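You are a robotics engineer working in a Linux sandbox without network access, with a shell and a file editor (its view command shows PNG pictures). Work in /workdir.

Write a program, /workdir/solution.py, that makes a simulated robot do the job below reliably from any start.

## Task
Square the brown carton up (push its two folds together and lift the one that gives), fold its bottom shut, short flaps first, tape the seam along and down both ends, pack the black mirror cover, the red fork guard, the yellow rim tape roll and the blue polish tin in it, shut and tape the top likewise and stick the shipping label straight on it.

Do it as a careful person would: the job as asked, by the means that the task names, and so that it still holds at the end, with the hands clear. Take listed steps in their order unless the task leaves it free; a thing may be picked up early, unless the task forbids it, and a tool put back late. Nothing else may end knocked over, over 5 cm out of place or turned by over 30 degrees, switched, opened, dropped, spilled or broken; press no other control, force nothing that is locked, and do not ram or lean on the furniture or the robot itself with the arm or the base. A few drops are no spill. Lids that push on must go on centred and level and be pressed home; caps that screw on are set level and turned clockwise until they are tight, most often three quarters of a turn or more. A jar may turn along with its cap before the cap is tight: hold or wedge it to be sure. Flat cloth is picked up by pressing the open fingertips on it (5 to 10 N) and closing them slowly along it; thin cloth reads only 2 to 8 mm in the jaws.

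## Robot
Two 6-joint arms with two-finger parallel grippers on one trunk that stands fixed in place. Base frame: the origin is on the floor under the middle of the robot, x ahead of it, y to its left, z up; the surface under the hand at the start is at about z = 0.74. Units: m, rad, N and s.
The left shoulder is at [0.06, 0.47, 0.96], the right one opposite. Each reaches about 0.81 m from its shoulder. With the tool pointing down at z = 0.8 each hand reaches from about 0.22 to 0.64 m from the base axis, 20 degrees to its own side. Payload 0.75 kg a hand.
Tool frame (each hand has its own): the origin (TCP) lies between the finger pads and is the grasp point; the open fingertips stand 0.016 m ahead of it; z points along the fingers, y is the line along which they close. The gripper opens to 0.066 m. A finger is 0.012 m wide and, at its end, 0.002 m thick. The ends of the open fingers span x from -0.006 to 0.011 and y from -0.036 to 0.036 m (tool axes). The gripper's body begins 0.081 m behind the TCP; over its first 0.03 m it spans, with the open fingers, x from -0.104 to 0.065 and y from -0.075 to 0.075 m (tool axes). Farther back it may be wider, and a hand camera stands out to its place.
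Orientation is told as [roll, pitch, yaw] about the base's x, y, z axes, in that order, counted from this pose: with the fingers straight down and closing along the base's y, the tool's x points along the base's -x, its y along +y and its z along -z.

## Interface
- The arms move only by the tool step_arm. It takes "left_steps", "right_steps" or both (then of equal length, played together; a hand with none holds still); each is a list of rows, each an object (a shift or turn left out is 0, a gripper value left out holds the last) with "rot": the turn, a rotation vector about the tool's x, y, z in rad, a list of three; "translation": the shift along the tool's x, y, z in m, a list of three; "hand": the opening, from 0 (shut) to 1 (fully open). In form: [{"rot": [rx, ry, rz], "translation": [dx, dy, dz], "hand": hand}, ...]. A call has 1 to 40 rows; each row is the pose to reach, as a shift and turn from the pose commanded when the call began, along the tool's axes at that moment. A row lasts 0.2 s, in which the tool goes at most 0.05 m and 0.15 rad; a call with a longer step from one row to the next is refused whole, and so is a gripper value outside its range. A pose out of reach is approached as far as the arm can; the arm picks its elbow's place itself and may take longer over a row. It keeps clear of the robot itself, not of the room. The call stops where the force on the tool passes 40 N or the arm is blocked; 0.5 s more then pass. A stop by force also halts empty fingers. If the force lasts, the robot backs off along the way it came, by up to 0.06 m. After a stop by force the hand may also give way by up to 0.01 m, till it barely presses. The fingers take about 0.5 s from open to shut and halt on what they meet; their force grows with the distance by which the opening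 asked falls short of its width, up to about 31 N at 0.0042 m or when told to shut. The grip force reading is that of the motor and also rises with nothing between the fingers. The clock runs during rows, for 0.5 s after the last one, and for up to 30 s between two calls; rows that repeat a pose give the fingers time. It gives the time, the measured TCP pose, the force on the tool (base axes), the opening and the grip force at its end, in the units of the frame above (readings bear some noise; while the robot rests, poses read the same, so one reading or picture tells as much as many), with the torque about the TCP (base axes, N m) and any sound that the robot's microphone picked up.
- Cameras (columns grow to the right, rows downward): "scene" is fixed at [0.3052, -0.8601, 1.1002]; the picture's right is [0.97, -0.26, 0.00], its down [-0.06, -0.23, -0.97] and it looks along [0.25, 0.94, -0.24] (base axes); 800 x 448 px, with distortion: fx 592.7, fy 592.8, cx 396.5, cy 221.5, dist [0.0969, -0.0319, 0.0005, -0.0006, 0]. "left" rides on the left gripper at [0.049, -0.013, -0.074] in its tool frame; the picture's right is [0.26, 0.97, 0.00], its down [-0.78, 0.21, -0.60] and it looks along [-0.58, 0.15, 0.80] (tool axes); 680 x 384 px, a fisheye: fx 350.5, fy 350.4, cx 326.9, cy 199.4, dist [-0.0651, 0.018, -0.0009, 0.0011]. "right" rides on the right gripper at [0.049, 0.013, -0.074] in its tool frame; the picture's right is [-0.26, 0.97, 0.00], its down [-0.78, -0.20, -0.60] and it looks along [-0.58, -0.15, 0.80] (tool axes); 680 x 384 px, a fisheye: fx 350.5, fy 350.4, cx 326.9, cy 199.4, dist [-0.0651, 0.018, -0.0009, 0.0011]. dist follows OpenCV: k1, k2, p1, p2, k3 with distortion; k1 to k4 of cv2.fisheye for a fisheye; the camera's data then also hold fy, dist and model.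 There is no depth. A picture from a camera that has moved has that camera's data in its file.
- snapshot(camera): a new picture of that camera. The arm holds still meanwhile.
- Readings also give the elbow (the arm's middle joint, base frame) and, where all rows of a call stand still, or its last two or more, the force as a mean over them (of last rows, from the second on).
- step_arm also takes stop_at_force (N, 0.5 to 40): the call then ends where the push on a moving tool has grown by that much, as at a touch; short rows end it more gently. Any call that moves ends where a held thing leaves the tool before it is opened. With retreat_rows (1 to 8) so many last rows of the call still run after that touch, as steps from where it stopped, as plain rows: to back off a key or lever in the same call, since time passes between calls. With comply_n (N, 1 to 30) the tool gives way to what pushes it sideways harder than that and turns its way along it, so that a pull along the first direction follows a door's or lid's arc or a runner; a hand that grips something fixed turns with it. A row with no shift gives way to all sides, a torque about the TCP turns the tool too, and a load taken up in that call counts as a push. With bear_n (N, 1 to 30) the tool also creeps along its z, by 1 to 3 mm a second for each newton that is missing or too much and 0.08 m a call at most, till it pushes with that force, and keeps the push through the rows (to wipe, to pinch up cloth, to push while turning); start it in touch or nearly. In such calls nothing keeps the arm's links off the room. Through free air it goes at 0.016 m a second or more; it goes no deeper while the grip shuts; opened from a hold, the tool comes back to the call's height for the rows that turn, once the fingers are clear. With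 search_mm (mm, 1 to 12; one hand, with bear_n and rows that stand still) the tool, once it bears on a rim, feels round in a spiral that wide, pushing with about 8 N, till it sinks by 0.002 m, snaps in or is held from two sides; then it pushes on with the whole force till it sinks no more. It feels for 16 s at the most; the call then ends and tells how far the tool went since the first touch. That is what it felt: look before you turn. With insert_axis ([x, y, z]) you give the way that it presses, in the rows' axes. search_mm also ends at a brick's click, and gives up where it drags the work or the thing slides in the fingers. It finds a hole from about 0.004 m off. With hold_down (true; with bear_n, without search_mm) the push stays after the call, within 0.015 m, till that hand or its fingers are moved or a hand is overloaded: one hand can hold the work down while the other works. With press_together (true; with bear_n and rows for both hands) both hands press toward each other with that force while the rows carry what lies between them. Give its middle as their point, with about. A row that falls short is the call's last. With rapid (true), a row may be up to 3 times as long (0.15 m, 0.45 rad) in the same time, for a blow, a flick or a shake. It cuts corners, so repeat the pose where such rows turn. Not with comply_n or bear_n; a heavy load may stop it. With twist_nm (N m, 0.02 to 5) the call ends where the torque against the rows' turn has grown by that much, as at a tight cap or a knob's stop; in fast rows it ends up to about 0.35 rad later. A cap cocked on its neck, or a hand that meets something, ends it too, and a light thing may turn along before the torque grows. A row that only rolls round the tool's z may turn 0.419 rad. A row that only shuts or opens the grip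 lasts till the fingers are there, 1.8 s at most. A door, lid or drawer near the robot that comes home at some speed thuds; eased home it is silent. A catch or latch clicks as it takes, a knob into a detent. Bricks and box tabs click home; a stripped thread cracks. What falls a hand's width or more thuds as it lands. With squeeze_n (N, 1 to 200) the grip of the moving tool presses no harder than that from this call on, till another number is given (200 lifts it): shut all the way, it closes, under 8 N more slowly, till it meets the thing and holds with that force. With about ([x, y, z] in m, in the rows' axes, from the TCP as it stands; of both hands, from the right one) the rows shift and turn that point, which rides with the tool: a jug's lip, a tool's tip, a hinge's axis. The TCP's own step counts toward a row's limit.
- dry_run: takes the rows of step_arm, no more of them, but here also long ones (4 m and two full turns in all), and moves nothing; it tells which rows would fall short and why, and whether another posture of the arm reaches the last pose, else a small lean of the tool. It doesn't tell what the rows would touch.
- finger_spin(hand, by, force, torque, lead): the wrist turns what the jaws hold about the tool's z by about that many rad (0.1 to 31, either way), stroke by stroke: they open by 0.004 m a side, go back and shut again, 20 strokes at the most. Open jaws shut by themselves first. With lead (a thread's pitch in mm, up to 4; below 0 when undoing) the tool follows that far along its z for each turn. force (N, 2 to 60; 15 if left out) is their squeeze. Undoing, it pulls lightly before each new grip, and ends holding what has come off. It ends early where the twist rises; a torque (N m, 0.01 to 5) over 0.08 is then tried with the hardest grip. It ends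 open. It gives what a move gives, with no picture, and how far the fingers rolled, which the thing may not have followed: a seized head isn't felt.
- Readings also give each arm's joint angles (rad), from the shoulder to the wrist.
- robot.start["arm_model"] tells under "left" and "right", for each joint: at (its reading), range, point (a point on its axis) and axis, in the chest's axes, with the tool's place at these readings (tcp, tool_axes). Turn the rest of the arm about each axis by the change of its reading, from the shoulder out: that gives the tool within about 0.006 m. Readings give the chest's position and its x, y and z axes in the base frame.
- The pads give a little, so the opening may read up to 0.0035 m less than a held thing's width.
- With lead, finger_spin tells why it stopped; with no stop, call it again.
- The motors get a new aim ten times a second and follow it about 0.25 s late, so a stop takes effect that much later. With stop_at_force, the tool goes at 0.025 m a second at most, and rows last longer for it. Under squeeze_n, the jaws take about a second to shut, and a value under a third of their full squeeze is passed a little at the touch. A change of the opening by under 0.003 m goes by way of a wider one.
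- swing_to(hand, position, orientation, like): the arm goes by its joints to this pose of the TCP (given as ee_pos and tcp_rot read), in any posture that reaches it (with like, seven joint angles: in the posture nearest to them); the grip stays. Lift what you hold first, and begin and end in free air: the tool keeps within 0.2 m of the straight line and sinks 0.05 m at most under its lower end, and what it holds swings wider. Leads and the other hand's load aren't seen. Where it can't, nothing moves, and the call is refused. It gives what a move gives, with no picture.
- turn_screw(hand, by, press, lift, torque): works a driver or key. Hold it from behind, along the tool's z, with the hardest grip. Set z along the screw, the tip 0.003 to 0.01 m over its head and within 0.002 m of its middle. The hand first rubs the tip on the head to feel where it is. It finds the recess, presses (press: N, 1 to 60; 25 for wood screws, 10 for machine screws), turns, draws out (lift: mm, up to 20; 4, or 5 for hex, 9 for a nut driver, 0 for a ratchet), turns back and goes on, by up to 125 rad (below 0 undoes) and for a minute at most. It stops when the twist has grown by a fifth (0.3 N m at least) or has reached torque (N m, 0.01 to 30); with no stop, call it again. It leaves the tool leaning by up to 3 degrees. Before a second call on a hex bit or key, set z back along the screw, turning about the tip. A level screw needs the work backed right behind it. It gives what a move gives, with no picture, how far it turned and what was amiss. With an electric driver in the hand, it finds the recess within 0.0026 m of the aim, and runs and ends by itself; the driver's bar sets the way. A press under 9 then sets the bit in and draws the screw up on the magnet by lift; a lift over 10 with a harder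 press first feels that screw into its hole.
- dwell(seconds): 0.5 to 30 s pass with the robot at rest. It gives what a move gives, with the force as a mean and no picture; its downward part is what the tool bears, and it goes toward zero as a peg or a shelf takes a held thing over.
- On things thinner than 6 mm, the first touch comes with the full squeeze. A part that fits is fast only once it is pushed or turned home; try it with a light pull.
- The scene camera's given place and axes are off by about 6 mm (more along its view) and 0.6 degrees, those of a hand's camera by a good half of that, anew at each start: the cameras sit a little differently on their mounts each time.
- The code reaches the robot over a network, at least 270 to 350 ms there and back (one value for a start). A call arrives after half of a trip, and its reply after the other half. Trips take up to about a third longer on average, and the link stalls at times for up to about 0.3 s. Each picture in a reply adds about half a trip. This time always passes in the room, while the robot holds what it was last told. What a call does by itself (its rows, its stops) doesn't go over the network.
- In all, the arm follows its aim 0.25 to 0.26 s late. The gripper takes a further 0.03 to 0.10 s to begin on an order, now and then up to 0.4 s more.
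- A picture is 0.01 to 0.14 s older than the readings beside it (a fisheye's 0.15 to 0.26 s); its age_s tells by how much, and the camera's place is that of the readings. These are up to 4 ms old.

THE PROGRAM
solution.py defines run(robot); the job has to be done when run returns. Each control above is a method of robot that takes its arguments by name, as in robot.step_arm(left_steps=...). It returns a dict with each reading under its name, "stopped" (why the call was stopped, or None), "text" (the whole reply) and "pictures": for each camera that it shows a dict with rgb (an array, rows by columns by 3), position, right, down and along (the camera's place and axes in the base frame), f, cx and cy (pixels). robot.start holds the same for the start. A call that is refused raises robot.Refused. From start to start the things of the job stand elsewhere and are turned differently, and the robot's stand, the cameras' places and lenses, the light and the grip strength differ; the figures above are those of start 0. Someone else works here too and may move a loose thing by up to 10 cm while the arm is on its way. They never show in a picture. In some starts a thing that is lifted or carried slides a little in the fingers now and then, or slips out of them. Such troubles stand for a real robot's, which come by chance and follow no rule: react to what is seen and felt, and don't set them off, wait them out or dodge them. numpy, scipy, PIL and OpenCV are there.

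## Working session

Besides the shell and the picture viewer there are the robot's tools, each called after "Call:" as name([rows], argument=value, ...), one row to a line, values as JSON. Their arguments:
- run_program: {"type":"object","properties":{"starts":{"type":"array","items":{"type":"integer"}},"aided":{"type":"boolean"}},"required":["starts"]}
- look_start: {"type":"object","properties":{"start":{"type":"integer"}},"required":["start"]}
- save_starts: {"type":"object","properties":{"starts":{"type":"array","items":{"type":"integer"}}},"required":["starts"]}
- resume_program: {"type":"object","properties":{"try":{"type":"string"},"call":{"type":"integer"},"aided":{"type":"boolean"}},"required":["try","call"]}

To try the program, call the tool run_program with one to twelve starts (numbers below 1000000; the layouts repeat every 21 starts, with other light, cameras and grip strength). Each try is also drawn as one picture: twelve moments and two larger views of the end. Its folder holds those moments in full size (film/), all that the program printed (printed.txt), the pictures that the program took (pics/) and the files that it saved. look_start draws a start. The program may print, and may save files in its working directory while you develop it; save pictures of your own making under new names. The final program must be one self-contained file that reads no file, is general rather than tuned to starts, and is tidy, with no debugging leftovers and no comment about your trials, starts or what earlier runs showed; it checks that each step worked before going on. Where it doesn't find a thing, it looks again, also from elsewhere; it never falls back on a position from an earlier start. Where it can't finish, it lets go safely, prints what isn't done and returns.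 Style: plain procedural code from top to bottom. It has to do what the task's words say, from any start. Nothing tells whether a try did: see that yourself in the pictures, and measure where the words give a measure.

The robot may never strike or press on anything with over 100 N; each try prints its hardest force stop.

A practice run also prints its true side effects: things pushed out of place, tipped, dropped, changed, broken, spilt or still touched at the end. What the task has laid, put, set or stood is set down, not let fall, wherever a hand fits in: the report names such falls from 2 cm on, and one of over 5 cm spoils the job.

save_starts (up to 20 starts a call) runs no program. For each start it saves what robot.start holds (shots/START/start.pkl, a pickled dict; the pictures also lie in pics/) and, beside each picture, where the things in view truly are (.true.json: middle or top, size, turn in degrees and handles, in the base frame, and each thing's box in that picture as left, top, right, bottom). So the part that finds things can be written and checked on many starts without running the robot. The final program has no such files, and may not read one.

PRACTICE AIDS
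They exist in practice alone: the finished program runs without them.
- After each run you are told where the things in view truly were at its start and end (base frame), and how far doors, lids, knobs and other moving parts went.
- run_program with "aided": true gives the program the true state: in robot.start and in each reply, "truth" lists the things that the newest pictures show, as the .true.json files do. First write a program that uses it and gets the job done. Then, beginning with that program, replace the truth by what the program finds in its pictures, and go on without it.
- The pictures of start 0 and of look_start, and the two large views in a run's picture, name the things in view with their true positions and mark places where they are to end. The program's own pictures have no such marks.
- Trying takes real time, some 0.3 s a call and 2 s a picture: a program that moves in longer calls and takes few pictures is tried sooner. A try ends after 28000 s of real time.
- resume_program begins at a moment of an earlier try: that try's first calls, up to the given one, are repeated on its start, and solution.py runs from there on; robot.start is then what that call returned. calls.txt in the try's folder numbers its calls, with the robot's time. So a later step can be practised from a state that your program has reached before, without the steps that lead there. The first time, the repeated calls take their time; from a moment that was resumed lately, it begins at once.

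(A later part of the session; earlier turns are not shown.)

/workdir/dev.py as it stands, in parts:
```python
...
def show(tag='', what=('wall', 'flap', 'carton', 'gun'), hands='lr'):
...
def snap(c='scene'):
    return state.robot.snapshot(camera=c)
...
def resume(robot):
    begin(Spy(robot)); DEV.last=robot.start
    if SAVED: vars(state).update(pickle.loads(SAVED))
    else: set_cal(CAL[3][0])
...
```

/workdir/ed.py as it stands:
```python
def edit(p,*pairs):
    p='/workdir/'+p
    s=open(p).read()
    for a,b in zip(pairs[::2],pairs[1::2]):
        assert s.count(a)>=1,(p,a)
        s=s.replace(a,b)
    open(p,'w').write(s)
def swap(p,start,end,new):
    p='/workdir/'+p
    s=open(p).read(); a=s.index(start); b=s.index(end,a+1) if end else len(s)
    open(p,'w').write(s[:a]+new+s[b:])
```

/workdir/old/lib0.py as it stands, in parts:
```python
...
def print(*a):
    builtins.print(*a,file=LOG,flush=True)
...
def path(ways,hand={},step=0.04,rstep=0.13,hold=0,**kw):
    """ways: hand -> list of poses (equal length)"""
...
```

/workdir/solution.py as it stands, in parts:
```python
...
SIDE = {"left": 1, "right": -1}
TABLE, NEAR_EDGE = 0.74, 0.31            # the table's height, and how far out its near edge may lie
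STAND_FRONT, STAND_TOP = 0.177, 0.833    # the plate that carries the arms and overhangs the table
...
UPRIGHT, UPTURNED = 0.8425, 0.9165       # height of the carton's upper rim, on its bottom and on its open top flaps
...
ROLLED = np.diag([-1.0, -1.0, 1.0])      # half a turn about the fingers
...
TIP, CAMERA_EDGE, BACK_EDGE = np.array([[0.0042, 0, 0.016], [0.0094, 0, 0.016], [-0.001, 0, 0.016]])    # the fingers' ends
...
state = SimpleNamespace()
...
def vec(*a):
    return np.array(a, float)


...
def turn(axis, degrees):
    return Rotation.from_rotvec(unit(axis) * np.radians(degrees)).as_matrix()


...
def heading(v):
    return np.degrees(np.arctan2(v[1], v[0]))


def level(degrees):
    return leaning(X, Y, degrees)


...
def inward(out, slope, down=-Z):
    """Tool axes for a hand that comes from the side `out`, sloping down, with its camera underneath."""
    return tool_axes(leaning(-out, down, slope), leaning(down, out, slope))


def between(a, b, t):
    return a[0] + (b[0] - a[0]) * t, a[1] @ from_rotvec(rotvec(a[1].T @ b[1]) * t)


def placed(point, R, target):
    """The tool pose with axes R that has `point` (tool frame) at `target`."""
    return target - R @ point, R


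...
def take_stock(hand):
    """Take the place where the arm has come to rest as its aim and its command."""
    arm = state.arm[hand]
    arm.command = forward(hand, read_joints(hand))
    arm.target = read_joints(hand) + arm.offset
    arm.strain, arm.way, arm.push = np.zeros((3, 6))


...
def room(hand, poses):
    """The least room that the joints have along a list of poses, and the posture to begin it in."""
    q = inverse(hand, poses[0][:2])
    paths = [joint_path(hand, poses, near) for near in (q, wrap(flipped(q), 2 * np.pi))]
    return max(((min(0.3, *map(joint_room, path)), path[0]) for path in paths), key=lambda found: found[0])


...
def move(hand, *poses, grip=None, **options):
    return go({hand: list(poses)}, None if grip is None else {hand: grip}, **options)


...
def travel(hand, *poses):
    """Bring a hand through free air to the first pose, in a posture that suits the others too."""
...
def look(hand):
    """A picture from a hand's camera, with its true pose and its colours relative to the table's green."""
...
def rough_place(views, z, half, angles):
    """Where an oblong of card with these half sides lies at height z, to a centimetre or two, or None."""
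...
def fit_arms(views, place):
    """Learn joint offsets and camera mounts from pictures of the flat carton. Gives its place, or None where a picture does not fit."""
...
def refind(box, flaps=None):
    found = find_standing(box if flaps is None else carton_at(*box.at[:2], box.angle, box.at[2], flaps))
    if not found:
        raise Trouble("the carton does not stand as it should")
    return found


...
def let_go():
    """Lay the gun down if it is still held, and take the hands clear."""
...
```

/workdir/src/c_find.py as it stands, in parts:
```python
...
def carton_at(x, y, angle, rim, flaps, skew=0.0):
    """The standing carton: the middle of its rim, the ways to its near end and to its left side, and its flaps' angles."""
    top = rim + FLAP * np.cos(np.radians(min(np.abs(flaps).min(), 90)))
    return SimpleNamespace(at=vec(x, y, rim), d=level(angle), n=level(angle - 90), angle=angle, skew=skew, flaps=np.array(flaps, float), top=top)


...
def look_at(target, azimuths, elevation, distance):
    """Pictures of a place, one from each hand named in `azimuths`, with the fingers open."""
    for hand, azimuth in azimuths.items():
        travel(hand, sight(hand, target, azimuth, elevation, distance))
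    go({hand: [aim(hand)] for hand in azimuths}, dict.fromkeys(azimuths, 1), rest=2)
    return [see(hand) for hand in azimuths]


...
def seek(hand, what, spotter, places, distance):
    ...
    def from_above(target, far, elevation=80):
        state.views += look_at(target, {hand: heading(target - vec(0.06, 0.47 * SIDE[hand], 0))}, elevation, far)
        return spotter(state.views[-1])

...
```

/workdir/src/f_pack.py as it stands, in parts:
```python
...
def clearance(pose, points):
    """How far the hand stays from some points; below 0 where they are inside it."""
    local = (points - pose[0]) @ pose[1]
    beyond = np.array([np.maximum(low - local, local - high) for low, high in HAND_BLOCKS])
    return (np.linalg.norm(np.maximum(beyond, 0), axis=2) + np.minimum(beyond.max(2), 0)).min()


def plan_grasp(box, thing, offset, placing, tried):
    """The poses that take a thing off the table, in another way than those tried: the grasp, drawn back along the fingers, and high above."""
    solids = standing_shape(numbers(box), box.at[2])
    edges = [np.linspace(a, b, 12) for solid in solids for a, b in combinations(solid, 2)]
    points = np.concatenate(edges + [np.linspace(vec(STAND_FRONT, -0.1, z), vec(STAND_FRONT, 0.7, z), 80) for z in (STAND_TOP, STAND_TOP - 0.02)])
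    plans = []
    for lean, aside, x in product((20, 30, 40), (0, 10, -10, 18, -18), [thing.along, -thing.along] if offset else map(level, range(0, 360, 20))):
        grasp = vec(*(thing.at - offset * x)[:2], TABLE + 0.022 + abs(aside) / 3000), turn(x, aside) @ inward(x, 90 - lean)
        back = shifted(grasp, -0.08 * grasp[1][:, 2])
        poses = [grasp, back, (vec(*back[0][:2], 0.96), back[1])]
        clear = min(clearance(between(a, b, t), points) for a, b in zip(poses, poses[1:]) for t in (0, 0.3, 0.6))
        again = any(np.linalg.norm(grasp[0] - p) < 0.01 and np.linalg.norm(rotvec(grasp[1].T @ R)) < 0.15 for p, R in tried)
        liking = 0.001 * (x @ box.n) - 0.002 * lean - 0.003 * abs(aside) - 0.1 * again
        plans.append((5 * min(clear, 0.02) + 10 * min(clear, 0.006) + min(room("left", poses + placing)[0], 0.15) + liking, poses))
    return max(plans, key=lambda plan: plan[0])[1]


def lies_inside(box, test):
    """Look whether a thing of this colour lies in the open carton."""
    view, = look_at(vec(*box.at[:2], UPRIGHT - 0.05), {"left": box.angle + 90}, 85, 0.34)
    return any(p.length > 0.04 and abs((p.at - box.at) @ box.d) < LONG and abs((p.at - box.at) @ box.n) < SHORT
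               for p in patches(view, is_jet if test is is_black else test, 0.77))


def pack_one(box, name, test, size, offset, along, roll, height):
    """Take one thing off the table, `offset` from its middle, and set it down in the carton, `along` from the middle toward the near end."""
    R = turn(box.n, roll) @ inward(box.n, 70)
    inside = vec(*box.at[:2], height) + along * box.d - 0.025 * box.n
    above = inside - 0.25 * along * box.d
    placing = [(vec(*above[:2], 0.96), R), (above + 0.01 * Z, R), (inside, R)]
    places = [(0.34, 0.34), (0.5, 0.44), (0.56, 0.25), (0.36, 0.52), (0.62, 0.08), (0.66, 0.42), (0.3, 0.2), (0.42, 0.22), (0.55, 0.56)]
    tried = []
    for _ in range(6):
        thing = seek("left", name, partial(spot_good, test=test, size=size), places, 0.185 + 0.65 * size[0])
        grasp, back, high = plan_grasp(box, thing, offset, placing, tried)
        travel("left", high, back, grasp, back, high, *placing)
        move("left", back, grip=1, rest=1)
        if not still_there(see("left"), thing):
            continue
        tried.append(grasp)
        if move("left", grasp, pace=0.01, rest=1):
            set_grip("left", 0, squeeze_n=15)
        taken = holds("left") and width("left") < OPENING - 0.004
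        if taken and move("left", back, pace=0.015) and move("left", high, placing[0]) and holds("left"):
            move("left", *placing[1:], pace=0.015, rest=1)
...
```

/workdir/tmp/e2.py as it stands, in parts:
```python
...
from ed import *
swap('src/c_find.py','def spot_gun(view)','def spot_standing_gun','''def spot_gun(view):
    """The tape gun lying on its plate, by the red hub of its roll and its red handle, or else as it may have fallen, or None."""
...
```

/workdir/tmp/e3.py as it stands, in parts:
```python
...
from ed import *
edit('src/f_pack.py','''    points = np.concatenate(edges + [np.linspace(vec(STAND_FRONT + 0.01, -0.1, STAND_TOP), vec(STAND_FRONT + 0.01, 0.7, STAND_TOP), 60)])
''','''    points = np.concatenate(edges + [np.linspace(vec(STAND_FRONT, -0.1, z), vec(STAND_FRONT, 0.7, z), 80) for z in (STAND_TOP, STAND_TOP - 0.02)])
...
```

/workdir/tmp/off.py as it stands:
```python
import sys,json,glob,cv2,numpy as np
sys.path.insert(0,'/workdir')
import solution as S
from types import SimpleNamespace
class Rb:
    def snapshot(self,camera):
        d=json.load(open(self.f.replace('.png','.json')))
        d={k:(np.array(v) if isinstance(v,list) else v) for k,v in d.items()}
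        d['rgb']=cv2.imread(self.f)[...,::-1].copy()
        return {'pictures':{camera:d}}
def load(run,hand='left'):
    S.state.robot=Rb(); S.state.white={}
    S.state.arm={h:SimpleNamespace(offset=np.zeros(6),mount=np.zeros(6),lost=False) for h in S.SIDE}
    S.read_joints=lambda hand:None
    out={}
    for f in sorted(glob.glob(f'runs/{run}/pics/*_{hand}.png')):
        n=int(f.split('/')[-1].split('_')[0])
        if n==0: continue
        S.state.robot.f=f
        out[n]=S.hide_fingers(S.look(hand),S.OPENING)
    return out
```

```bash
cd /workdir && cp -r src old/src_087 && python3 - <<'E'
from ed import edit
edit('src/c_find.py','''        state.views += look_at(target, {hand: heading(target - vec(0.06, 0.47 * SIDE[hand], 0))}, elevation, far)
''','''        azimuth = heading(target - vec(0.06, 0.47 * SIDE[hand], 0))
        if target[0] < 0.25:        # look back, in under the stand
            azimuth, elevation, far = 0, elevation + 28, min(far, 0.32)
        state.views += look_at(target, {hand: azimuth}, elevation, far)
''')
edit('src/f_pack.py','''def plan_grasp(box, thing, offset, placing, tried):''','''def stand_edges():
    return np.concatenate([np.linspace(vec(STAND_FRONT, -0.1, z), vec(STAND_FRONT, 0.7, z), 80) for z in (STAND_TOP, STAND_TOP - 0.02)])


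def plan_grasp(box, thing, offset, placing, tried):''',
'''edges + [np.linspace(vec(STAND_FRONT, -0.1, z), vec(STAND_FRONT, 0.7, z), 80) for z in (STAND_TOP, STAND_TOP - 0.02)])''','''edges + [stand_edges()])''',
'''def lies_inside(box, test):''','''def draw_out(thing, height):
    """Drag a thing under the fingertips away from the stand."""
    top = vec(max(thing.at[0], STAND_FRONT + 0.02), thing.at[1], TABLE + height)
    above, near, *dragging, off = [(*placed(CAMERA_EDGE, inward(X, 52), top + out * X + lift * Z), -push * Z) for out, lift, push in (
        (0.06, 0.1, 0), (0.01, 0.02, 0), (0, 0, 0), (0, 0, 4), (0.07, 0, 4), (0.07, 0, 0), (0.08, 0.05, 0))]
    travel("left", above, near, *dragging)
    move("left", near, grip=0, pace=0.02)
    move("left", *dragging, off, pace=0.008)


def lies_inside(box, test):''',
'''        travel("left", high, back, grasp, back, high, *placing)
''','''        if min(clearance(between(grasp, back, t), stand_edges()) for t in (0, 0.3, 0.6)) < 0.003:
            draw_out(thing, size[2])
            continue
        travel("left", high, back, grasp, back, high, *placing)
''',
'''places = [(0.34, 0.34), (0.5, 0.44), (0.56, 0.25), (0.36, 0.52), (0.62, 0.08), (0.66, 0.42), (0.3, 0.2), (0.42, 0.22), (0.55, 0.56)]''',
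'''places = [(0.34, 0.34), (0.24, 0.42), (0.5, 0.44), (0.56, 0.25), (0.24, 0.27), (0.36, 0.52), (0.62, 0.08), (0.66, 0.42), (0.3, 0.2),
              (0.42, 0.22), (0.55, 0.56), (0.24, 0.54)]''',
'''    tried = []
    for _ in range(6):''','''    tried = []
    for _ in range(7):''')
E
cat src/[a-y]*.py > solution.py; cat > tmp/cal.py <<'E'
# offline calibration from a final-build run -> state pickle
from off import *
import pickle,os
run=sys.argv[1]
S.state.robot=Rb(); S.state.white={}
S.state.arm={h:SimpleNamespace(offset=np.zeros(6),mount=np.zeros(6),lost=False,target=np.zeros(6)) for h in S.SIDE}
S.read_joints=lambda hand:None
fs=[f for f in sorted(glob.glob(f'runs/{run}/pics/*.png')) if not os.path.basename(f).startswith('000')][:16]
V=[]
for f in fs:
    S.state.robot.f=f; V.append(S.look('left' if 'left' in f else 'right'))
place=S.rough_place(V[:4], S.TABLE + 0.01, (0.179, 0.125), range(30, 151, 3))
print(place,S.fit_arms(V[4:],place))
st=dict(white=S.state.white,arm=S.state.arm,gun_home=None,gun_out=False,box=S.carton_at(0.362,-0.02,158,S.UPRIGHT,[0,0,-37,-37]))
pickle.dump(st,open(f'runs/{run}/state_0.pkl','wb'))
print({h:np.degrees(a.offset).round(2) for h,a in S.state.arm.items()})
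E
python3 tmp/cal.py 087_start332; sed -n 236,256p runs/087_start332/calls.txt | tr '\n' ';'; cat > tmp/t38.py <<'E'
from solution import *
box=state.box=carton_at(0.362,-0.02,158,UPRIGHT,[0,0,-37,-37])
R = turn(box.n, 12) @ inward(box.n, 70)
inside = vec(*box.at[:2], 0.779) + 0.042 * box.d - 0.025 * box.n
placing = [(vec(*inside[:2], 0.96), R), (inside, R)]
for x,y,a,o in ((0.26,0.344,123,.012),(0.243,0.353,131,.012),(0.27,0.301,-19,.012),(0.278,0.262,-98,.012),(0.287,0.297,-59,.012),(0.284,0.429,18,.024),(0.29,0.435,122,.012),(0.25,0.4,0,0),(0.22,0.4,0,0),(0.2,0.4,0,0)):
    th=SimpleNamespace(at=vec(x,y,0.755),along=level(a))
    g,b,h=plan_grasp(box,th,o,placing,[])
    print(x,y,a,round(min(clearance(between(g, b, t), stand_edges()) for t in (0, 0.3, 0.6)),3))
for x in (0.197,0.22,0.24):
  for y in (0.22,0.3,0.435,0.55):
    top=vec(x,y,0.76)
    P=[placed(CAMERA_EDGE, inward(X, 52), top + out * X + lift * Z) for out,lift in ((0.06,0.1),(0.01,0.02),(0,0),(0.07,0),(0.08,0.05))]
    print(x,y,round(room('left',P)[0],2),round(min(clearance(p,stand_edges()) for p in P),3),end=' | ')
E
cp solution.py tmp/solution_copy.py; sed -i 's/^from solution/from solution_copy/' tmp/t38.py; python3 tmp/t38.py
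```

```text
[3.85e-01 3.50e-02 1.02e+02] [4.03844018e-01 4.53774912e-02 1.05960448e+02]
{'left': array([-0.24, -0.12,  0.11, -0.34,  0.37,  2.5 ]), 'right': array([ 1.25,  0.13, -0.09, -2.06, -1.89,  1.68])}
236 560.8 s swing_to;237 562.4 s step_arm;238 562.7 s snapshot;239 563.2 s snapshot;240 565.4 s swing_to;241 567.2 s swing_to;242 568.8 s step_arm;243 569.1 s snapshot;244 571.5 s swing_to;245 573.6 s step_arm;246 573.9 s snapshot;247 576.7 s step_arm;248 580.4 s step_arm;249 581.9 s step_arm;250 584.7 s step_arm;251 585.7 s step_arm;252 587.5 s swing_to;253 589.0 s step_arm;254 589.4 s snapshot;255 591.0 s swing_to;256 592.5 s step_arm;0.26 0.344 123 0.012
0.243 0.353 131 -0.003
0.27 0.301 -19 0.039
0.278 0.262 -98 0.023
0.287 0.297 -59 0.019
0.284 0.429 18 0.029
0.29 0.435 122 0.022
0.25 0.4 0 0.03
0.22 0.4 0 0.024
0.2 0.4 0 0.022
0.197 0.22 0.27 0.02 | 0.197 0.3 0.14 0.02 | 0.197 0.435 -0.08 0.02 | 0.197 0.55 0.0 0.02 | 0.22 0.22 0.27 0.041 | 0.22 0.3 0.13 0.041 | 0.22 0.435 -0.08 0.041 | 0.22 0.55 -0.01 0.041 | 0.24 0.22 0.27 0.06 | 0.24 0.3 0.13 0.06 | 0.24 0.435 -0.09 0.06 | 0.24 0.55 -0.01 0.06 | 
```

```bash
cd /workdir && python3 - <<'E'
from ed import edit
edit('src/f_pack.py','placed(CAMERA_EDGE, inward(X, 52), top','placed(BACK_EDGE, inward(X, 58) @ ROLLED, top')
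E
cat src/[a-y]*.py > tmp/solution_copy.py; sed -i 's/placed(CAMERA_EDGE, inward(X, 52)/placed(BACK_EDGE, inward(X, 58) @ ROLLED/' tmp/t38.py; python3 tmp/t38.py | tail -1
cat > exp.py <<'E'
def run(robot):
    resume(robot); state.views=[]
    for h in SIDE: take_stock(h)
    box=refind(state.box)
    pack_one(box, "mirror cover", is_black, (0.102, 0.049, 0.03), 0.012, 0.042, 12, 0.779)
    show('end',('cover',)); snap(); let_go()
E
./mk 087_start332 0; sed -i 's/^BASE=0$/BASE=251/' solution.py
```

```text
0.197 0.22 0.3 0.02 | 0.197 0.3 0.3 0.02 | 0.197 0.435 0.3 0.02 | 0.197 0.55 0.3 0.02 | 0.22 0.22 0.3 0.043 | 0.22 0.3 0.3 0.043 | 0.22 0.435 0.3 0.043 | 0.22 0.55 0.3 0.043 | 0.24 0.22 0.3 0.06 | 0.24 0.3 0.3 0.06 | 0.24 0.435 0.3 0.06 | 0.24 0.55 0.3 0.06 | 
```

Call:
resume_program(try="087_start332", call=251, aided=true)

```text
start 332: the program ran to its end; ended at 657 s after 41 calls; force stops 0; side effects: none; picture: runs/088_start332/film.png
truly, at the start (base frame, m): brown carton middle [0.382, 0.117, 0.742], turned -75.0 degrees; black mirror cover middle [0.26, 0.344, 0.755], turned 123.0 degrees; brown carton inside top [0.339, 0.105, 0.818], turned -75.0 degrees; red fork guard middle [0.587, 0.49, 0.753], turned 174.0 degrees; yellow rim tape roll middle [0.381, 0.337, 0.75], turned -26.0 degrees; blue polish tin middle [0.569, 0.293, 0.754], turned -117.0 degrees; shipping label middle [0.537, -0.187, 0.815], turned -92.0 degrees; brown carton back bottom flap middle [0.337, -0.051, 0.751], turned to 0.0 degrees (shut 90.0, open 0.0); brown carton right bottom flap middle [0.349, -0.079, 0.744], turned to -0.0 degrees (shut 90.0, open 0.0); brown carton front bottom flap middle [0.297, 0.094, 0.742], turned to 0.0 degrees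 (shut 90.0, open 0.0); brown carton back wall middle [0.422, -0.027, 0.751], turned to 178.0 degrees (shut 90.0, open 0.0); brown carton left bottom flap middle [0.293, 0.124, 0.748], turned to 0.0 degrees (shut 90.0, open 0.0); brown carton right wall middle [0.431, -0.056, 0.744], turned to 2.0 degrees (shut 90.0, open 0.0); brown carton left wall middle [0.374, 0.146, 0.748], turned to 2.0 degrees (shut 90.0, open 0.0); brown carton left top flap middle [0.456, 0.169, 0.748], turned to 0.0 degrees (shut 90.0, open 0.0); brown carton back top flap middle [0.508, -0.004, 0.751], turned to 0.0 degrees (shut 90.0, open 0.0)
truly, at the end (base frame, m): brown carton middle [0.386, 0.051, 0.792], turned -23.0 degrees; black mirror cover middle [0.312, -0.017, 0.762], turned 66.0 degrees; red fork guard middle [0.587, 0.49, 0.753], turned 174.0 degrees; yellow rim tape roll middle [0.381, 0.337, 0.75], turned -26.0 degrees; blue polish tin middle [0.569, 0.293, 0.754], turned -117.0 degrees; shipping label middle [0.537, -0.187, 0.815], turned -92.0 degrees; red tape gun middle [0.389, -0.314, 0.769], turned 3.0 degrees; red tail lamp middle [0.391, -0.604, 0.76], turned -90.0 degrees; red tail lens middle [0.233, -0.615, 0.752], turned -90.0 degrees; brown carton back top flap middle [0.323, -0.114, 0.873], turned to -37.2 degrees (shut 90.0, open 0.0); red lamp lead middle [0.325, -0.658, 0.761]; lead board middle [0.417, -0.642, 0.749], turned -90.0 degrees; brown carton front top flap middle [0.395, 0.073, 0.873], turned to -37.3 degrees (shut 90.0, open 0.0); green lamp lead middle [0.454, -0.658, 0.761]; green indicator lamp middle [0.521, -0.604, 0.76], turned -90.0 degrees; red plug middle [0.391, -0.709, 0.764], turned -90.0 degrees
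truly, parts that move: brown carton back bottom flap turns from 90 (shut) to 0 (open) degrees: 0 at the start, -68.3 to 90.3 on the way, 90 at the end; brown carton right bottom flap turns from 90 (shut) to 0 (open) degrees: -0 at the start, -0 to 141.1 on the way, 89.9 at the end; brown carton front bottom flap turns from 90 (shut) to 0 (open) degrees: 0 at the start, -68.7 to 90.3 on the way, 90.2 at the end; brown carton back wall turns from 90 (shut) to 0 (open) degrees: 178 at the start, 45.2 to 178 on the way, 92.4 at the end; brown carton left bottom flap turns from 90 (shut) to 0 (open) degrees: 0 at the start, 0 to 147.9 on the way, 89.9 at the end; brown carton right wall turns from 90 (shut) to 0 (open) degrees: 2 at the start, 2 to 134.8 on the way, 87.6 at the end; brown carton left wall turns from 90 (shut) to 0 (open) degrees: 2 at the start, 2 to 134.8 on the way, 87.6 at the end; brown carton left top flap turns from 90 (shut) to 0 (open) degrees: 0 at the start, 0 to 0 on the way, 0 at the end
```

```bash
cd /workdir && cut -c1-200 runs/088_start332/log.txt | tail -30
```

```text
    < #256 agreement = 0.946 
  < #256 fit_shape = [  0.361  -0.019 157.491   2.357   0.345   0.295 -34.735 -37.126] 
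< #256 find_standing = box([ 0.361 -0.019] a157.5 sk2.4 fl[  0   0 -35 -37]) | BTF -37, BW 92, carton [0.386 0.051 0.792] y-23.0 t90, FTF -37, LBF 89, LTF 0, LW 87, RTF 0, RW 87
> #256 t0 pack_one mirror cover
  < #265 seek = patch([0.211 0.434] h123.1 103x61) | cover [0.22  0.435 0.755] y122.0 t0, tin [0.569 0.293 0.754] y-117.0 t0, guard [0.587 0.49  0.753] y174.0 t0, gun [ 0.389 -0.314  0.769] y3.0 t0, l
  < #275 seek = patch([0.287 0.439] h124.3 90x48) | cover [0.29  0.435 0.755] y122.0 t0, tin [0.569 0.293 0.754] y-117.0 t0, guard [0.587 0.49  0.753] y174.0 t0, gun [ 0.389 -0.314  0.769] y3.0 t0, la
  < #278 still_there = True 
< #285 pack_one = None 
#285 end L e[ 0  0 -6] F[-4  6 -3] w59 R e[1 3 1] F[ 0 -1  0] w66 | cover [0.312, -0.017, 0.762] y66 t0
> #286 t0 let_go
< #292 let_go = None 
```

View /workdir/runs/088_start332/film.png

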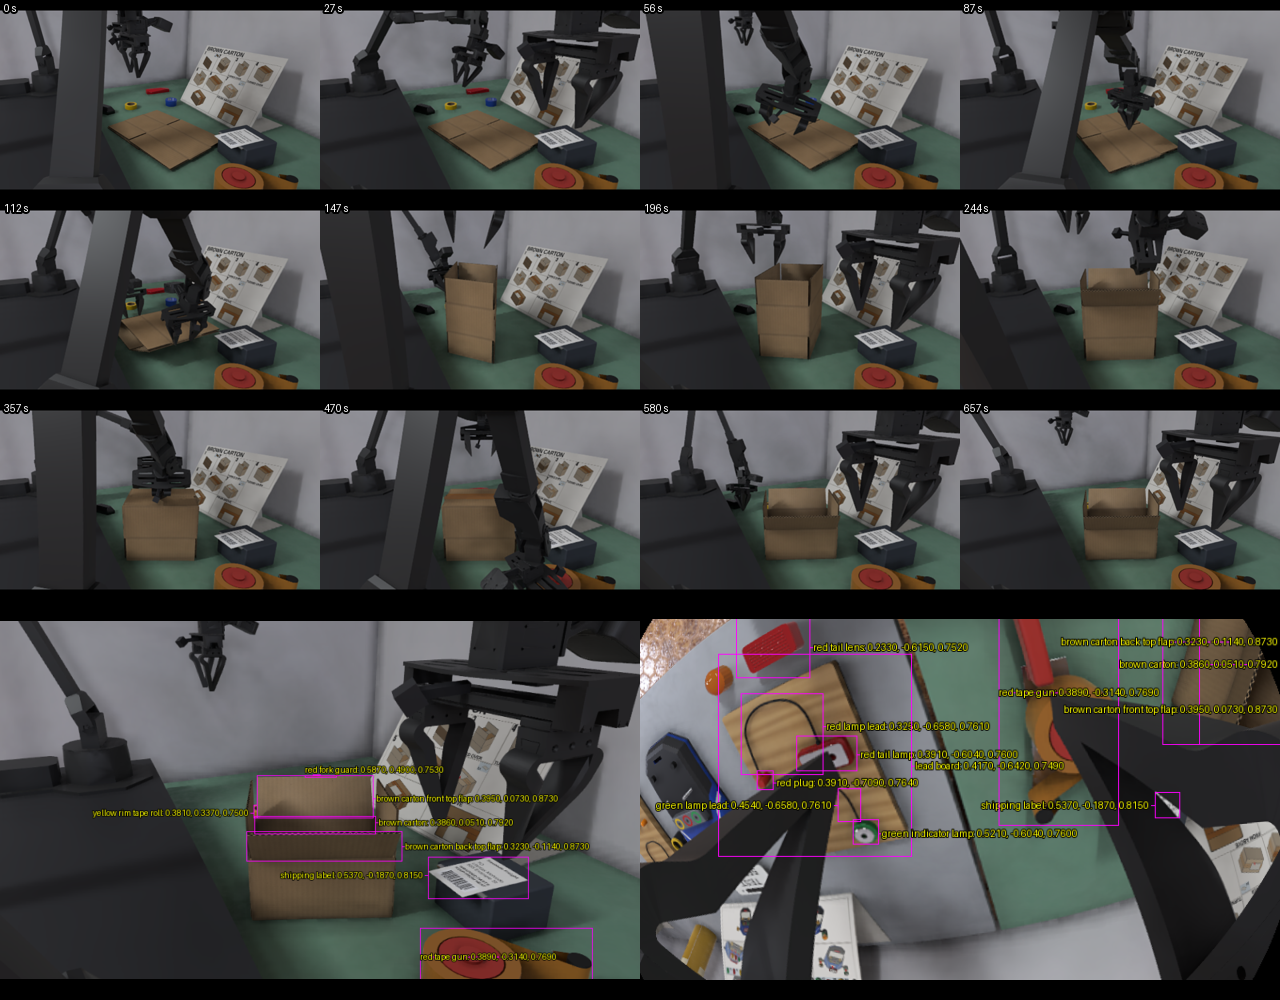

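```bash
cd /workdir && ls && ls src && cat src/[a-y]*.py > solution.py && wc solution.py && python3 -m pyflakes solution.py 2>&1 | head; python3 - <<'E'
import ast,re
s=open('solution.py').read()
t=ast.parse(s)
names=[]
for n in t.body:
    if isinstance(n,ast.FunctionDef): names.append(n.name)
    elif isinstance(n,ast.Assign):
        for x in n.targets:
            for y in ast.walk(x):
                if isinstance(y,ast.Name): names.append(y.id)
    elif isinstance(n,(ast.Import,ast.ImportFrom)):
        for a in n.names: names.append(a.asname or a.name)
for n in names:
    c=len(re.findall(r'\b'+re.escape(n)+r'\b',s))
    if c<2: print('unused',n)
import collections
print([k for k,v in collections.Counter(names).items() if v>1])
E
grep -n -i -E "truth|pickle|open\(|imwrite|debug|start [0-9]|run [0-9]|trial|TODO" solution.py
```

```text
__pycache__
cals.py
col.py
dev.py
ed.py
ex_lib.py
exp.py
exp_flip.py
exp_pack.py
exp_put.py
exp_right.py
exp_splay.py
exp_sq.py
exp_tape1.py
exp_tape2.py
exp_topflaps.py
exp_whole.py
fl
lay.py
lg
mk
mm.py
mont.py
old
pics
runs
scan.py
shots
sm
solution.py
src
start0
tmp
trace.py
tv.py
a_base.py
b_vision.py
c_find.py
d_steps.py
e_tape.py
f_pack.py
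g_run.py
z_dev.py
 1823 12275 90400 solution.py
python3.13: No module named pyflakes
[]
600:        trial = pose[0] + (home - pose[0]) * t, R
601:        if joint_room(inverse(hand, trial)) > 0.1:
603:    return trial
```

Call:
run_program(starts=[340,341,342,343,344,345,346,347,348,349,353,374])

```text
start 340: the program ran to its end; ended at 1022 s after 420 calls; force stops 0; side effects: none; picture: runs/089_start340/film.png
truly, at the start (base frame, m): brown carton middle [0.43, 0.095, 0.742], turned -90.0 degrees; black mirror cover middle [0.505, 0.273, 0.755], turned 5.0 degrees; brown carton inside top [0.385, 0.095, 0.818], turned -90.0 degrees; red fork guard middle [0.355, 0.411, 0.753], turned -27.0 degrees; yellow rim tape roll middle [0.632, 0.066, 0.75], turned 138.0 degrees; blue polish tin middle [0.604, 0.199, 0.754], turned -99.0 degrees; shipping label middle [0.585, -0.235, 0.815], turned -90.0 degrees; brown carton left wall middle [0.43, 0.125, 0.748], turned to 2.0 degrees (shut 90.0, open 0.0); brown carton left top flap middle [0.515, 0.125, 0.748], turned to 0.0 degrees (shut 90.0, open 0.0); brown carton left bottom flap middle [0.345, 0.125, 0.748], turned to 0.0 degrees (shut 90.0, open 0.0); brown carton front top flap middle [0.519, 0.095, 0.742], turned to 0.0 degrees (shut 90.0, open 0.0); brown carton back bottom flap middle [0.341, -0.055, 0.751], turned to 0.0 degrees (shut 90.0, open 0.0); brown carton front bottom flap middle [0.341, 0.095, 0.742], turned to 0.0 degrees (shut 90.0, open 0.0); brown carton right bottom flap middle [0.345, -0.085, 0.744], turned to -0.0 degrees (shut 90.0, open 0.0); brown carton back wall middle [0.43, -0.055, 0.751], turned to 178.0 degrees (shut 90.0, open 0.0); brown carton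 right wall middle [0.43, -0.085, 0.744], turned to 2.0 degrees (shut 90.0, open 0.0)
truly, at the end (base frame, m): brown carton middle [0.394, 0.044, 0.792], turned -21.0 degrees; shipping label middle [0.353, -0.054, 0.845], turned -113.0 degrees; red tape gun middle [0.417, -0.319, 0.769], turned 10.0 degrees; red tail lens middle [0.283, -0.665, 0.752], turned -90.0 degrees; red tail lamp middle [0.441, -0.654, 0.76], turned -90.0 degrees; red lamp lead middle [0.374, -0.708, 0.761]; brown carton back wall middle [0.342, -0.101, 0.792], turned to 91.6 degrees (shut 90.0, open 0.0); brown carton back top flap middle [0.356, -0.065, 0.843], turned to 90.2 degrees (shut 90.0, open 0.0); lead board middle [0.467, -0.692, 0.749], turned -90.0 degrees; brown carton right top flap middle [0.432, -0.055, 0.839], turned to 90.4 degrees (shut 90.0, open 0.0); orange indicator lens middle [0.283, -0.765, 0.754], turned -90.0 degrees
truly, parts that move: brown carton left wall turns from 90 (shut) to 0 (open) degrees: 2 at the start, 2 to 135 on the way, 88.4 at the end; brown carton left top flap turns from 90 (shut) to 0 (open) degrees: 0 at the start, 0 to 141.2 on the way, 90 at the end; brown carton left bottom flap turns from 90 (shut) to 0 (open) degrees: 0 at the start, 0 to 148.8 on the way, 89.7 at the end; brown carton front top flap turns from 90 (shut) to 0 (open) degrees: 0 at the start, -68.8 to 90.4 on the way, 90.3 at the end; brown carton back bottom flap turns from 90 (shut) to 0 (open) degrees: 0 at the start, -68.4 to 90.3 on the way, 90 at the end; brown carton front bottom flap turns from 90 (shut) to 0 (open) degrees: 0 at the start, -68.9 to 90.3 on the way, 90 at the end; brown carton right bottom flap turns from 90 (shut) to 0 (open) degrees: -0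 at the start, -0 to 142 on the way, 89.7 at the end; brown carton back wall turns from 90 (shut) to 0 (open) degrees: 178 at the start, 45 to 178 on the way, 91.6 at the end

start 341: the program ran to its end; ended at 999 s after 425 calls; force stops 0; side effects: none; picture: runs/089_start341/film.png
truly, at the start (base frame, m): brown carton middle [0.314, 0.093, 0.742], turned -91.0 degrees; black mirror cover middle [0.288, 0.297, 0.755], turned -59.0 degrees; brown carton inside top [0.27, 0.094, 0.818], turned -91.0 degrees; red fork guard middle [0.497, 0.375, 0.753], turned 151.0 degrees; yellow rim tape roll middle [0.523, 0.058, 0.75], turned -84.0 degrees; blue polish tin middle [0.463, 0.49, 0.754], turned 11.0 degrees; shipping label middle [0.56, -0.274, 0.815], turned -100.0 degrees; red tail lamp middle [0.391, -0.654, 0.76], turned -90.0 degrees; green lamp lead middle [0.454, -0.708, 0.761]; lead board middle [0.417, -0.692, 0.749], turned -90.0 degrees; red lamp lead middle [0.324, -0.708, 0.761]; green indicator lamp middle [0.521, -0.654, 0.76], turned -90.0 degrees; red plug middle [0.391, -0.759, 0.764], turned -90.0 degrees; red tail lens middle [0.233, -0.665, 0.752], turned -90.0 degrees; orange indicator lens middle [0.233, -0.765, 0.754], turned -90.0 degrees; brown carton left top flap middle [0.4, 0.122, 0.748], turned to 0.0 degrees (shut 90.0, open 0.0)
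truly, at the end (base frame, m): brown carton middle [0.377, 0.02, 0.792], turned -31.0 degrees; shipping label middle [0.56, -0.274, 0.815], turned -100.0 degrees; red tape gun middle [0.344, -0.299, 0.769], turned 14.0 degrees; red tail lamp middle [0.391, -0.654, 0.76], turned -90.0 degrees; red tail lens middle [0.233, -0.665, 0.752], turned -90.0 degrees; brown carton back top flap middle [0.322, -0.081, 0.843], turned to 90.2 degrees (shut 90.0, open 0.0); brown carton back wall middle [0.302, -0.114, 0.792], turned to 91.7 degrees (shut 90.0, open 0.0); red lamp lead middle [0.324, -0.708, 0.761]; brown carton right top flap middle [0.398, -0.083, 0.839], turned to 90.3 degrees (shut 90.0, open 0.0); label feeder middle [0.586, -0.279, 0.777], turned -100.0 degrees; lead board middle [0.417, -0.692, 0.749], turned -90.0 degrees; brown carton right wall middle [0.432, -0.102, 0.792], turned to 88.3 degrees (shut 90.0, open 0.0); green indicator lamp middle [0.521, -0.654, 0.76], turned -90.0 degrees; green lamp lead middle [0.454, -0.708, 0.761]; red plug middle [0.391, -0.759, 0.764], turned -90.0 degrees
truly, parts that move: brown carton left top flap turns from 90 (shut) to 0 (open) degrees: 0 at the start, 0 to 139.1 on the way, 90 at the end; brown carton left wall turns from 90 (shut) to 0 (open) degrees: 2 at the start, 2 to 135 on the way, 88.3 at the end; brown carton left bottom flap turns from 90 (shut) to 0 (open) degrees: 0 at the start, 0 to 148.2 on the way, 89.7 at the end; brown carton right wall turns from 90 (shut) to 0 (open) degrees: 2 at the start, 2 to 135 on the way, 88.3 at the end; brown carton right top flap turns from 90 (shut) to 0 (open) degrees: -0 at the start, -0 to 149.1 on the way, 90.3 at the end; brown carton front top flap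 turns from 90 (shut) to 0 (open) degrees: 0 at the start, -68.7 to 90.3 on the way, 90.3 at the end; brown carton back top flap turns from 90 (shut) to 0 (open) degrees: 0 at the start, -69 to 90.3 on the way, 90.2 at the end; brown carton back wall turns from 90 (shut) to 0 (open) degrees: 178 at the start, 45 to 178 on the way, 91.7 at the end
Stopped: the label was not found. Not done: labelling.

start 342: the program ran to its end; ended at 1092 s after 445 calls; force stops 0; side effects: none; picture: runs/089_start342/film.png
truly, at the start (base frame, m): brown carton middle [0.447, 0.105, 0.742], turned -88.0 degrees; black mirror cover middle [0.383, 0.372, 0.755], turned 114.0 degrees; brown carton inside top [0.402, 0.103, 0.818], turned -88.0 degrees; red fork guard middle [0.524, 0.421, 0.753], turned 157.0 degrees; yellow rim tape roll middle [0.654, 0.414, 0.75], turned 48.0 degrees; blue polish tin middle [0.567, 0.31, 0.754], turned 28.0 degrees; shipping label middle [0.673, -0.23, 0.815], turned -87.0 degrees; brown carton back bottom flap middle [0.363, -0.048, 0.751], turned to 0.0 degrees (shut 90.0, open 0.0); brown carton left wall middle [0.446, 0.135, 0.748], turned to 2.0 degrees (shut 90.0, open 0.0); brown carton left top flap middle [0.531, 0.138, 0.748], turned to 0.0 degrees (shut 90.0, open 0.0); brown carton right bottom flap middle [0.368, -0.078, 0.744], turned to -0.0 degrees (shut 90.0, open 0.0); brown carton left bottom flap middle [0.361, 0.132, 0.748], turned to 0.0 degrees (shut 90.0, open 0.0); brown carton front bottom flap middle [0.358, 0.102, 0.742], turned to 0.0 degrees (shut 90.0, open 0.0); brown carton back wall middle [0.452, -0.045, 0.751], turned to 178.0 degrees (shut 90.0, open 0.0); brown carton front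 top flap middle [0.536, 0.108, 0.742], turned to 0.0 degrees (shut 90.0, open 0.0); brown carton right wall middle [0.453, -0.075, 0.744], turned to 2.0 degrees (shut 90.0, open 0.0)
truly, at the end (base frame, m): brown carton middle [0.395, 0.04, 0.792], turned -23.0 degrees; shipping label middle [0.351, -0.061, 0.845], turned -113.0 degrees; red tape gun middle [0.443, -0.288, 0.769], turned -5.0 degrees; red tail lens middle [0.283, -0.665, 0.752], turned -90.0 degrees; red tail lamp middle [0.441, -0.654, 0.76], turned -90.0 degrees; red lamp lead middle [0.375, -0.708, 0.761]; brown carton back wall middle [0.337, -0.103, 0.792], turned to 91.5 degrees (shut 90.0, open 0.0); brown carton back top flap middle [0.352, -0.068, 0.843], turned to 90.2 degrees (shut 90.0, open 0.0); lead board middle [0.467, -0.692, 0.749], turned -90.0 degrees; brown carton right top flap middle [0.429, -0.059, 0.839], turned to 89.9 degrees (shut 90.0, open 0.0); orange indicator lens middle [0.283, -0.765, 0.754], turned -90.0 degrees; green lamp lead middle [0.504, -0.708, 0.761]
truly, parts that move: brown carton back bottom flap turns from 90 (shut) to 0 (open) degrees: 0 at the start, -67.8 to 90.3 on the way, 90 at the end; brown carton left wall turns from 90 (shut) to 0 (open) degrees: 2 at the start, 2 to 135 on the way, 88.5 at the end; brown carton left top flap turns from 90 (shut) to 0 (open) degrees: 0 at the start, 0 to 141.1 on the way, 89.9 at the end; brown carton right bottom flap turns from 90 (shut) to 0 (open) degrees: -0 at the start, -0 to 141.7 on the way, 89.7 at the end; brown carton left bottom flap turns from 90 (shut) to 0 (open) degrees: 0 at the start, 0 to 147.7 on the way, 89.7 at the end; brown carton front bottom flap turns from 90 (shut) to 0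 (open) degrees: 0 at the start, -67.7 to 90.3 on the way, 90 at the end; brown carton back wall turns from 90 (shut) to 0 (open) degrees: 178 at the start, 45 to 178 on the way, 91.5 at the end; brown carton front top flap turns from 90 (shut) to 0 (open) degrees: 0 at the start, -67.8 to 90.3 on the way, 90.3 at the end

start 343: the program ran to its end; ended at 711 s after 337 calls; force stops 0; side effects: ct tape on the floor; ct tape was dropped, not set down; picture: runs/089_start343/film.png
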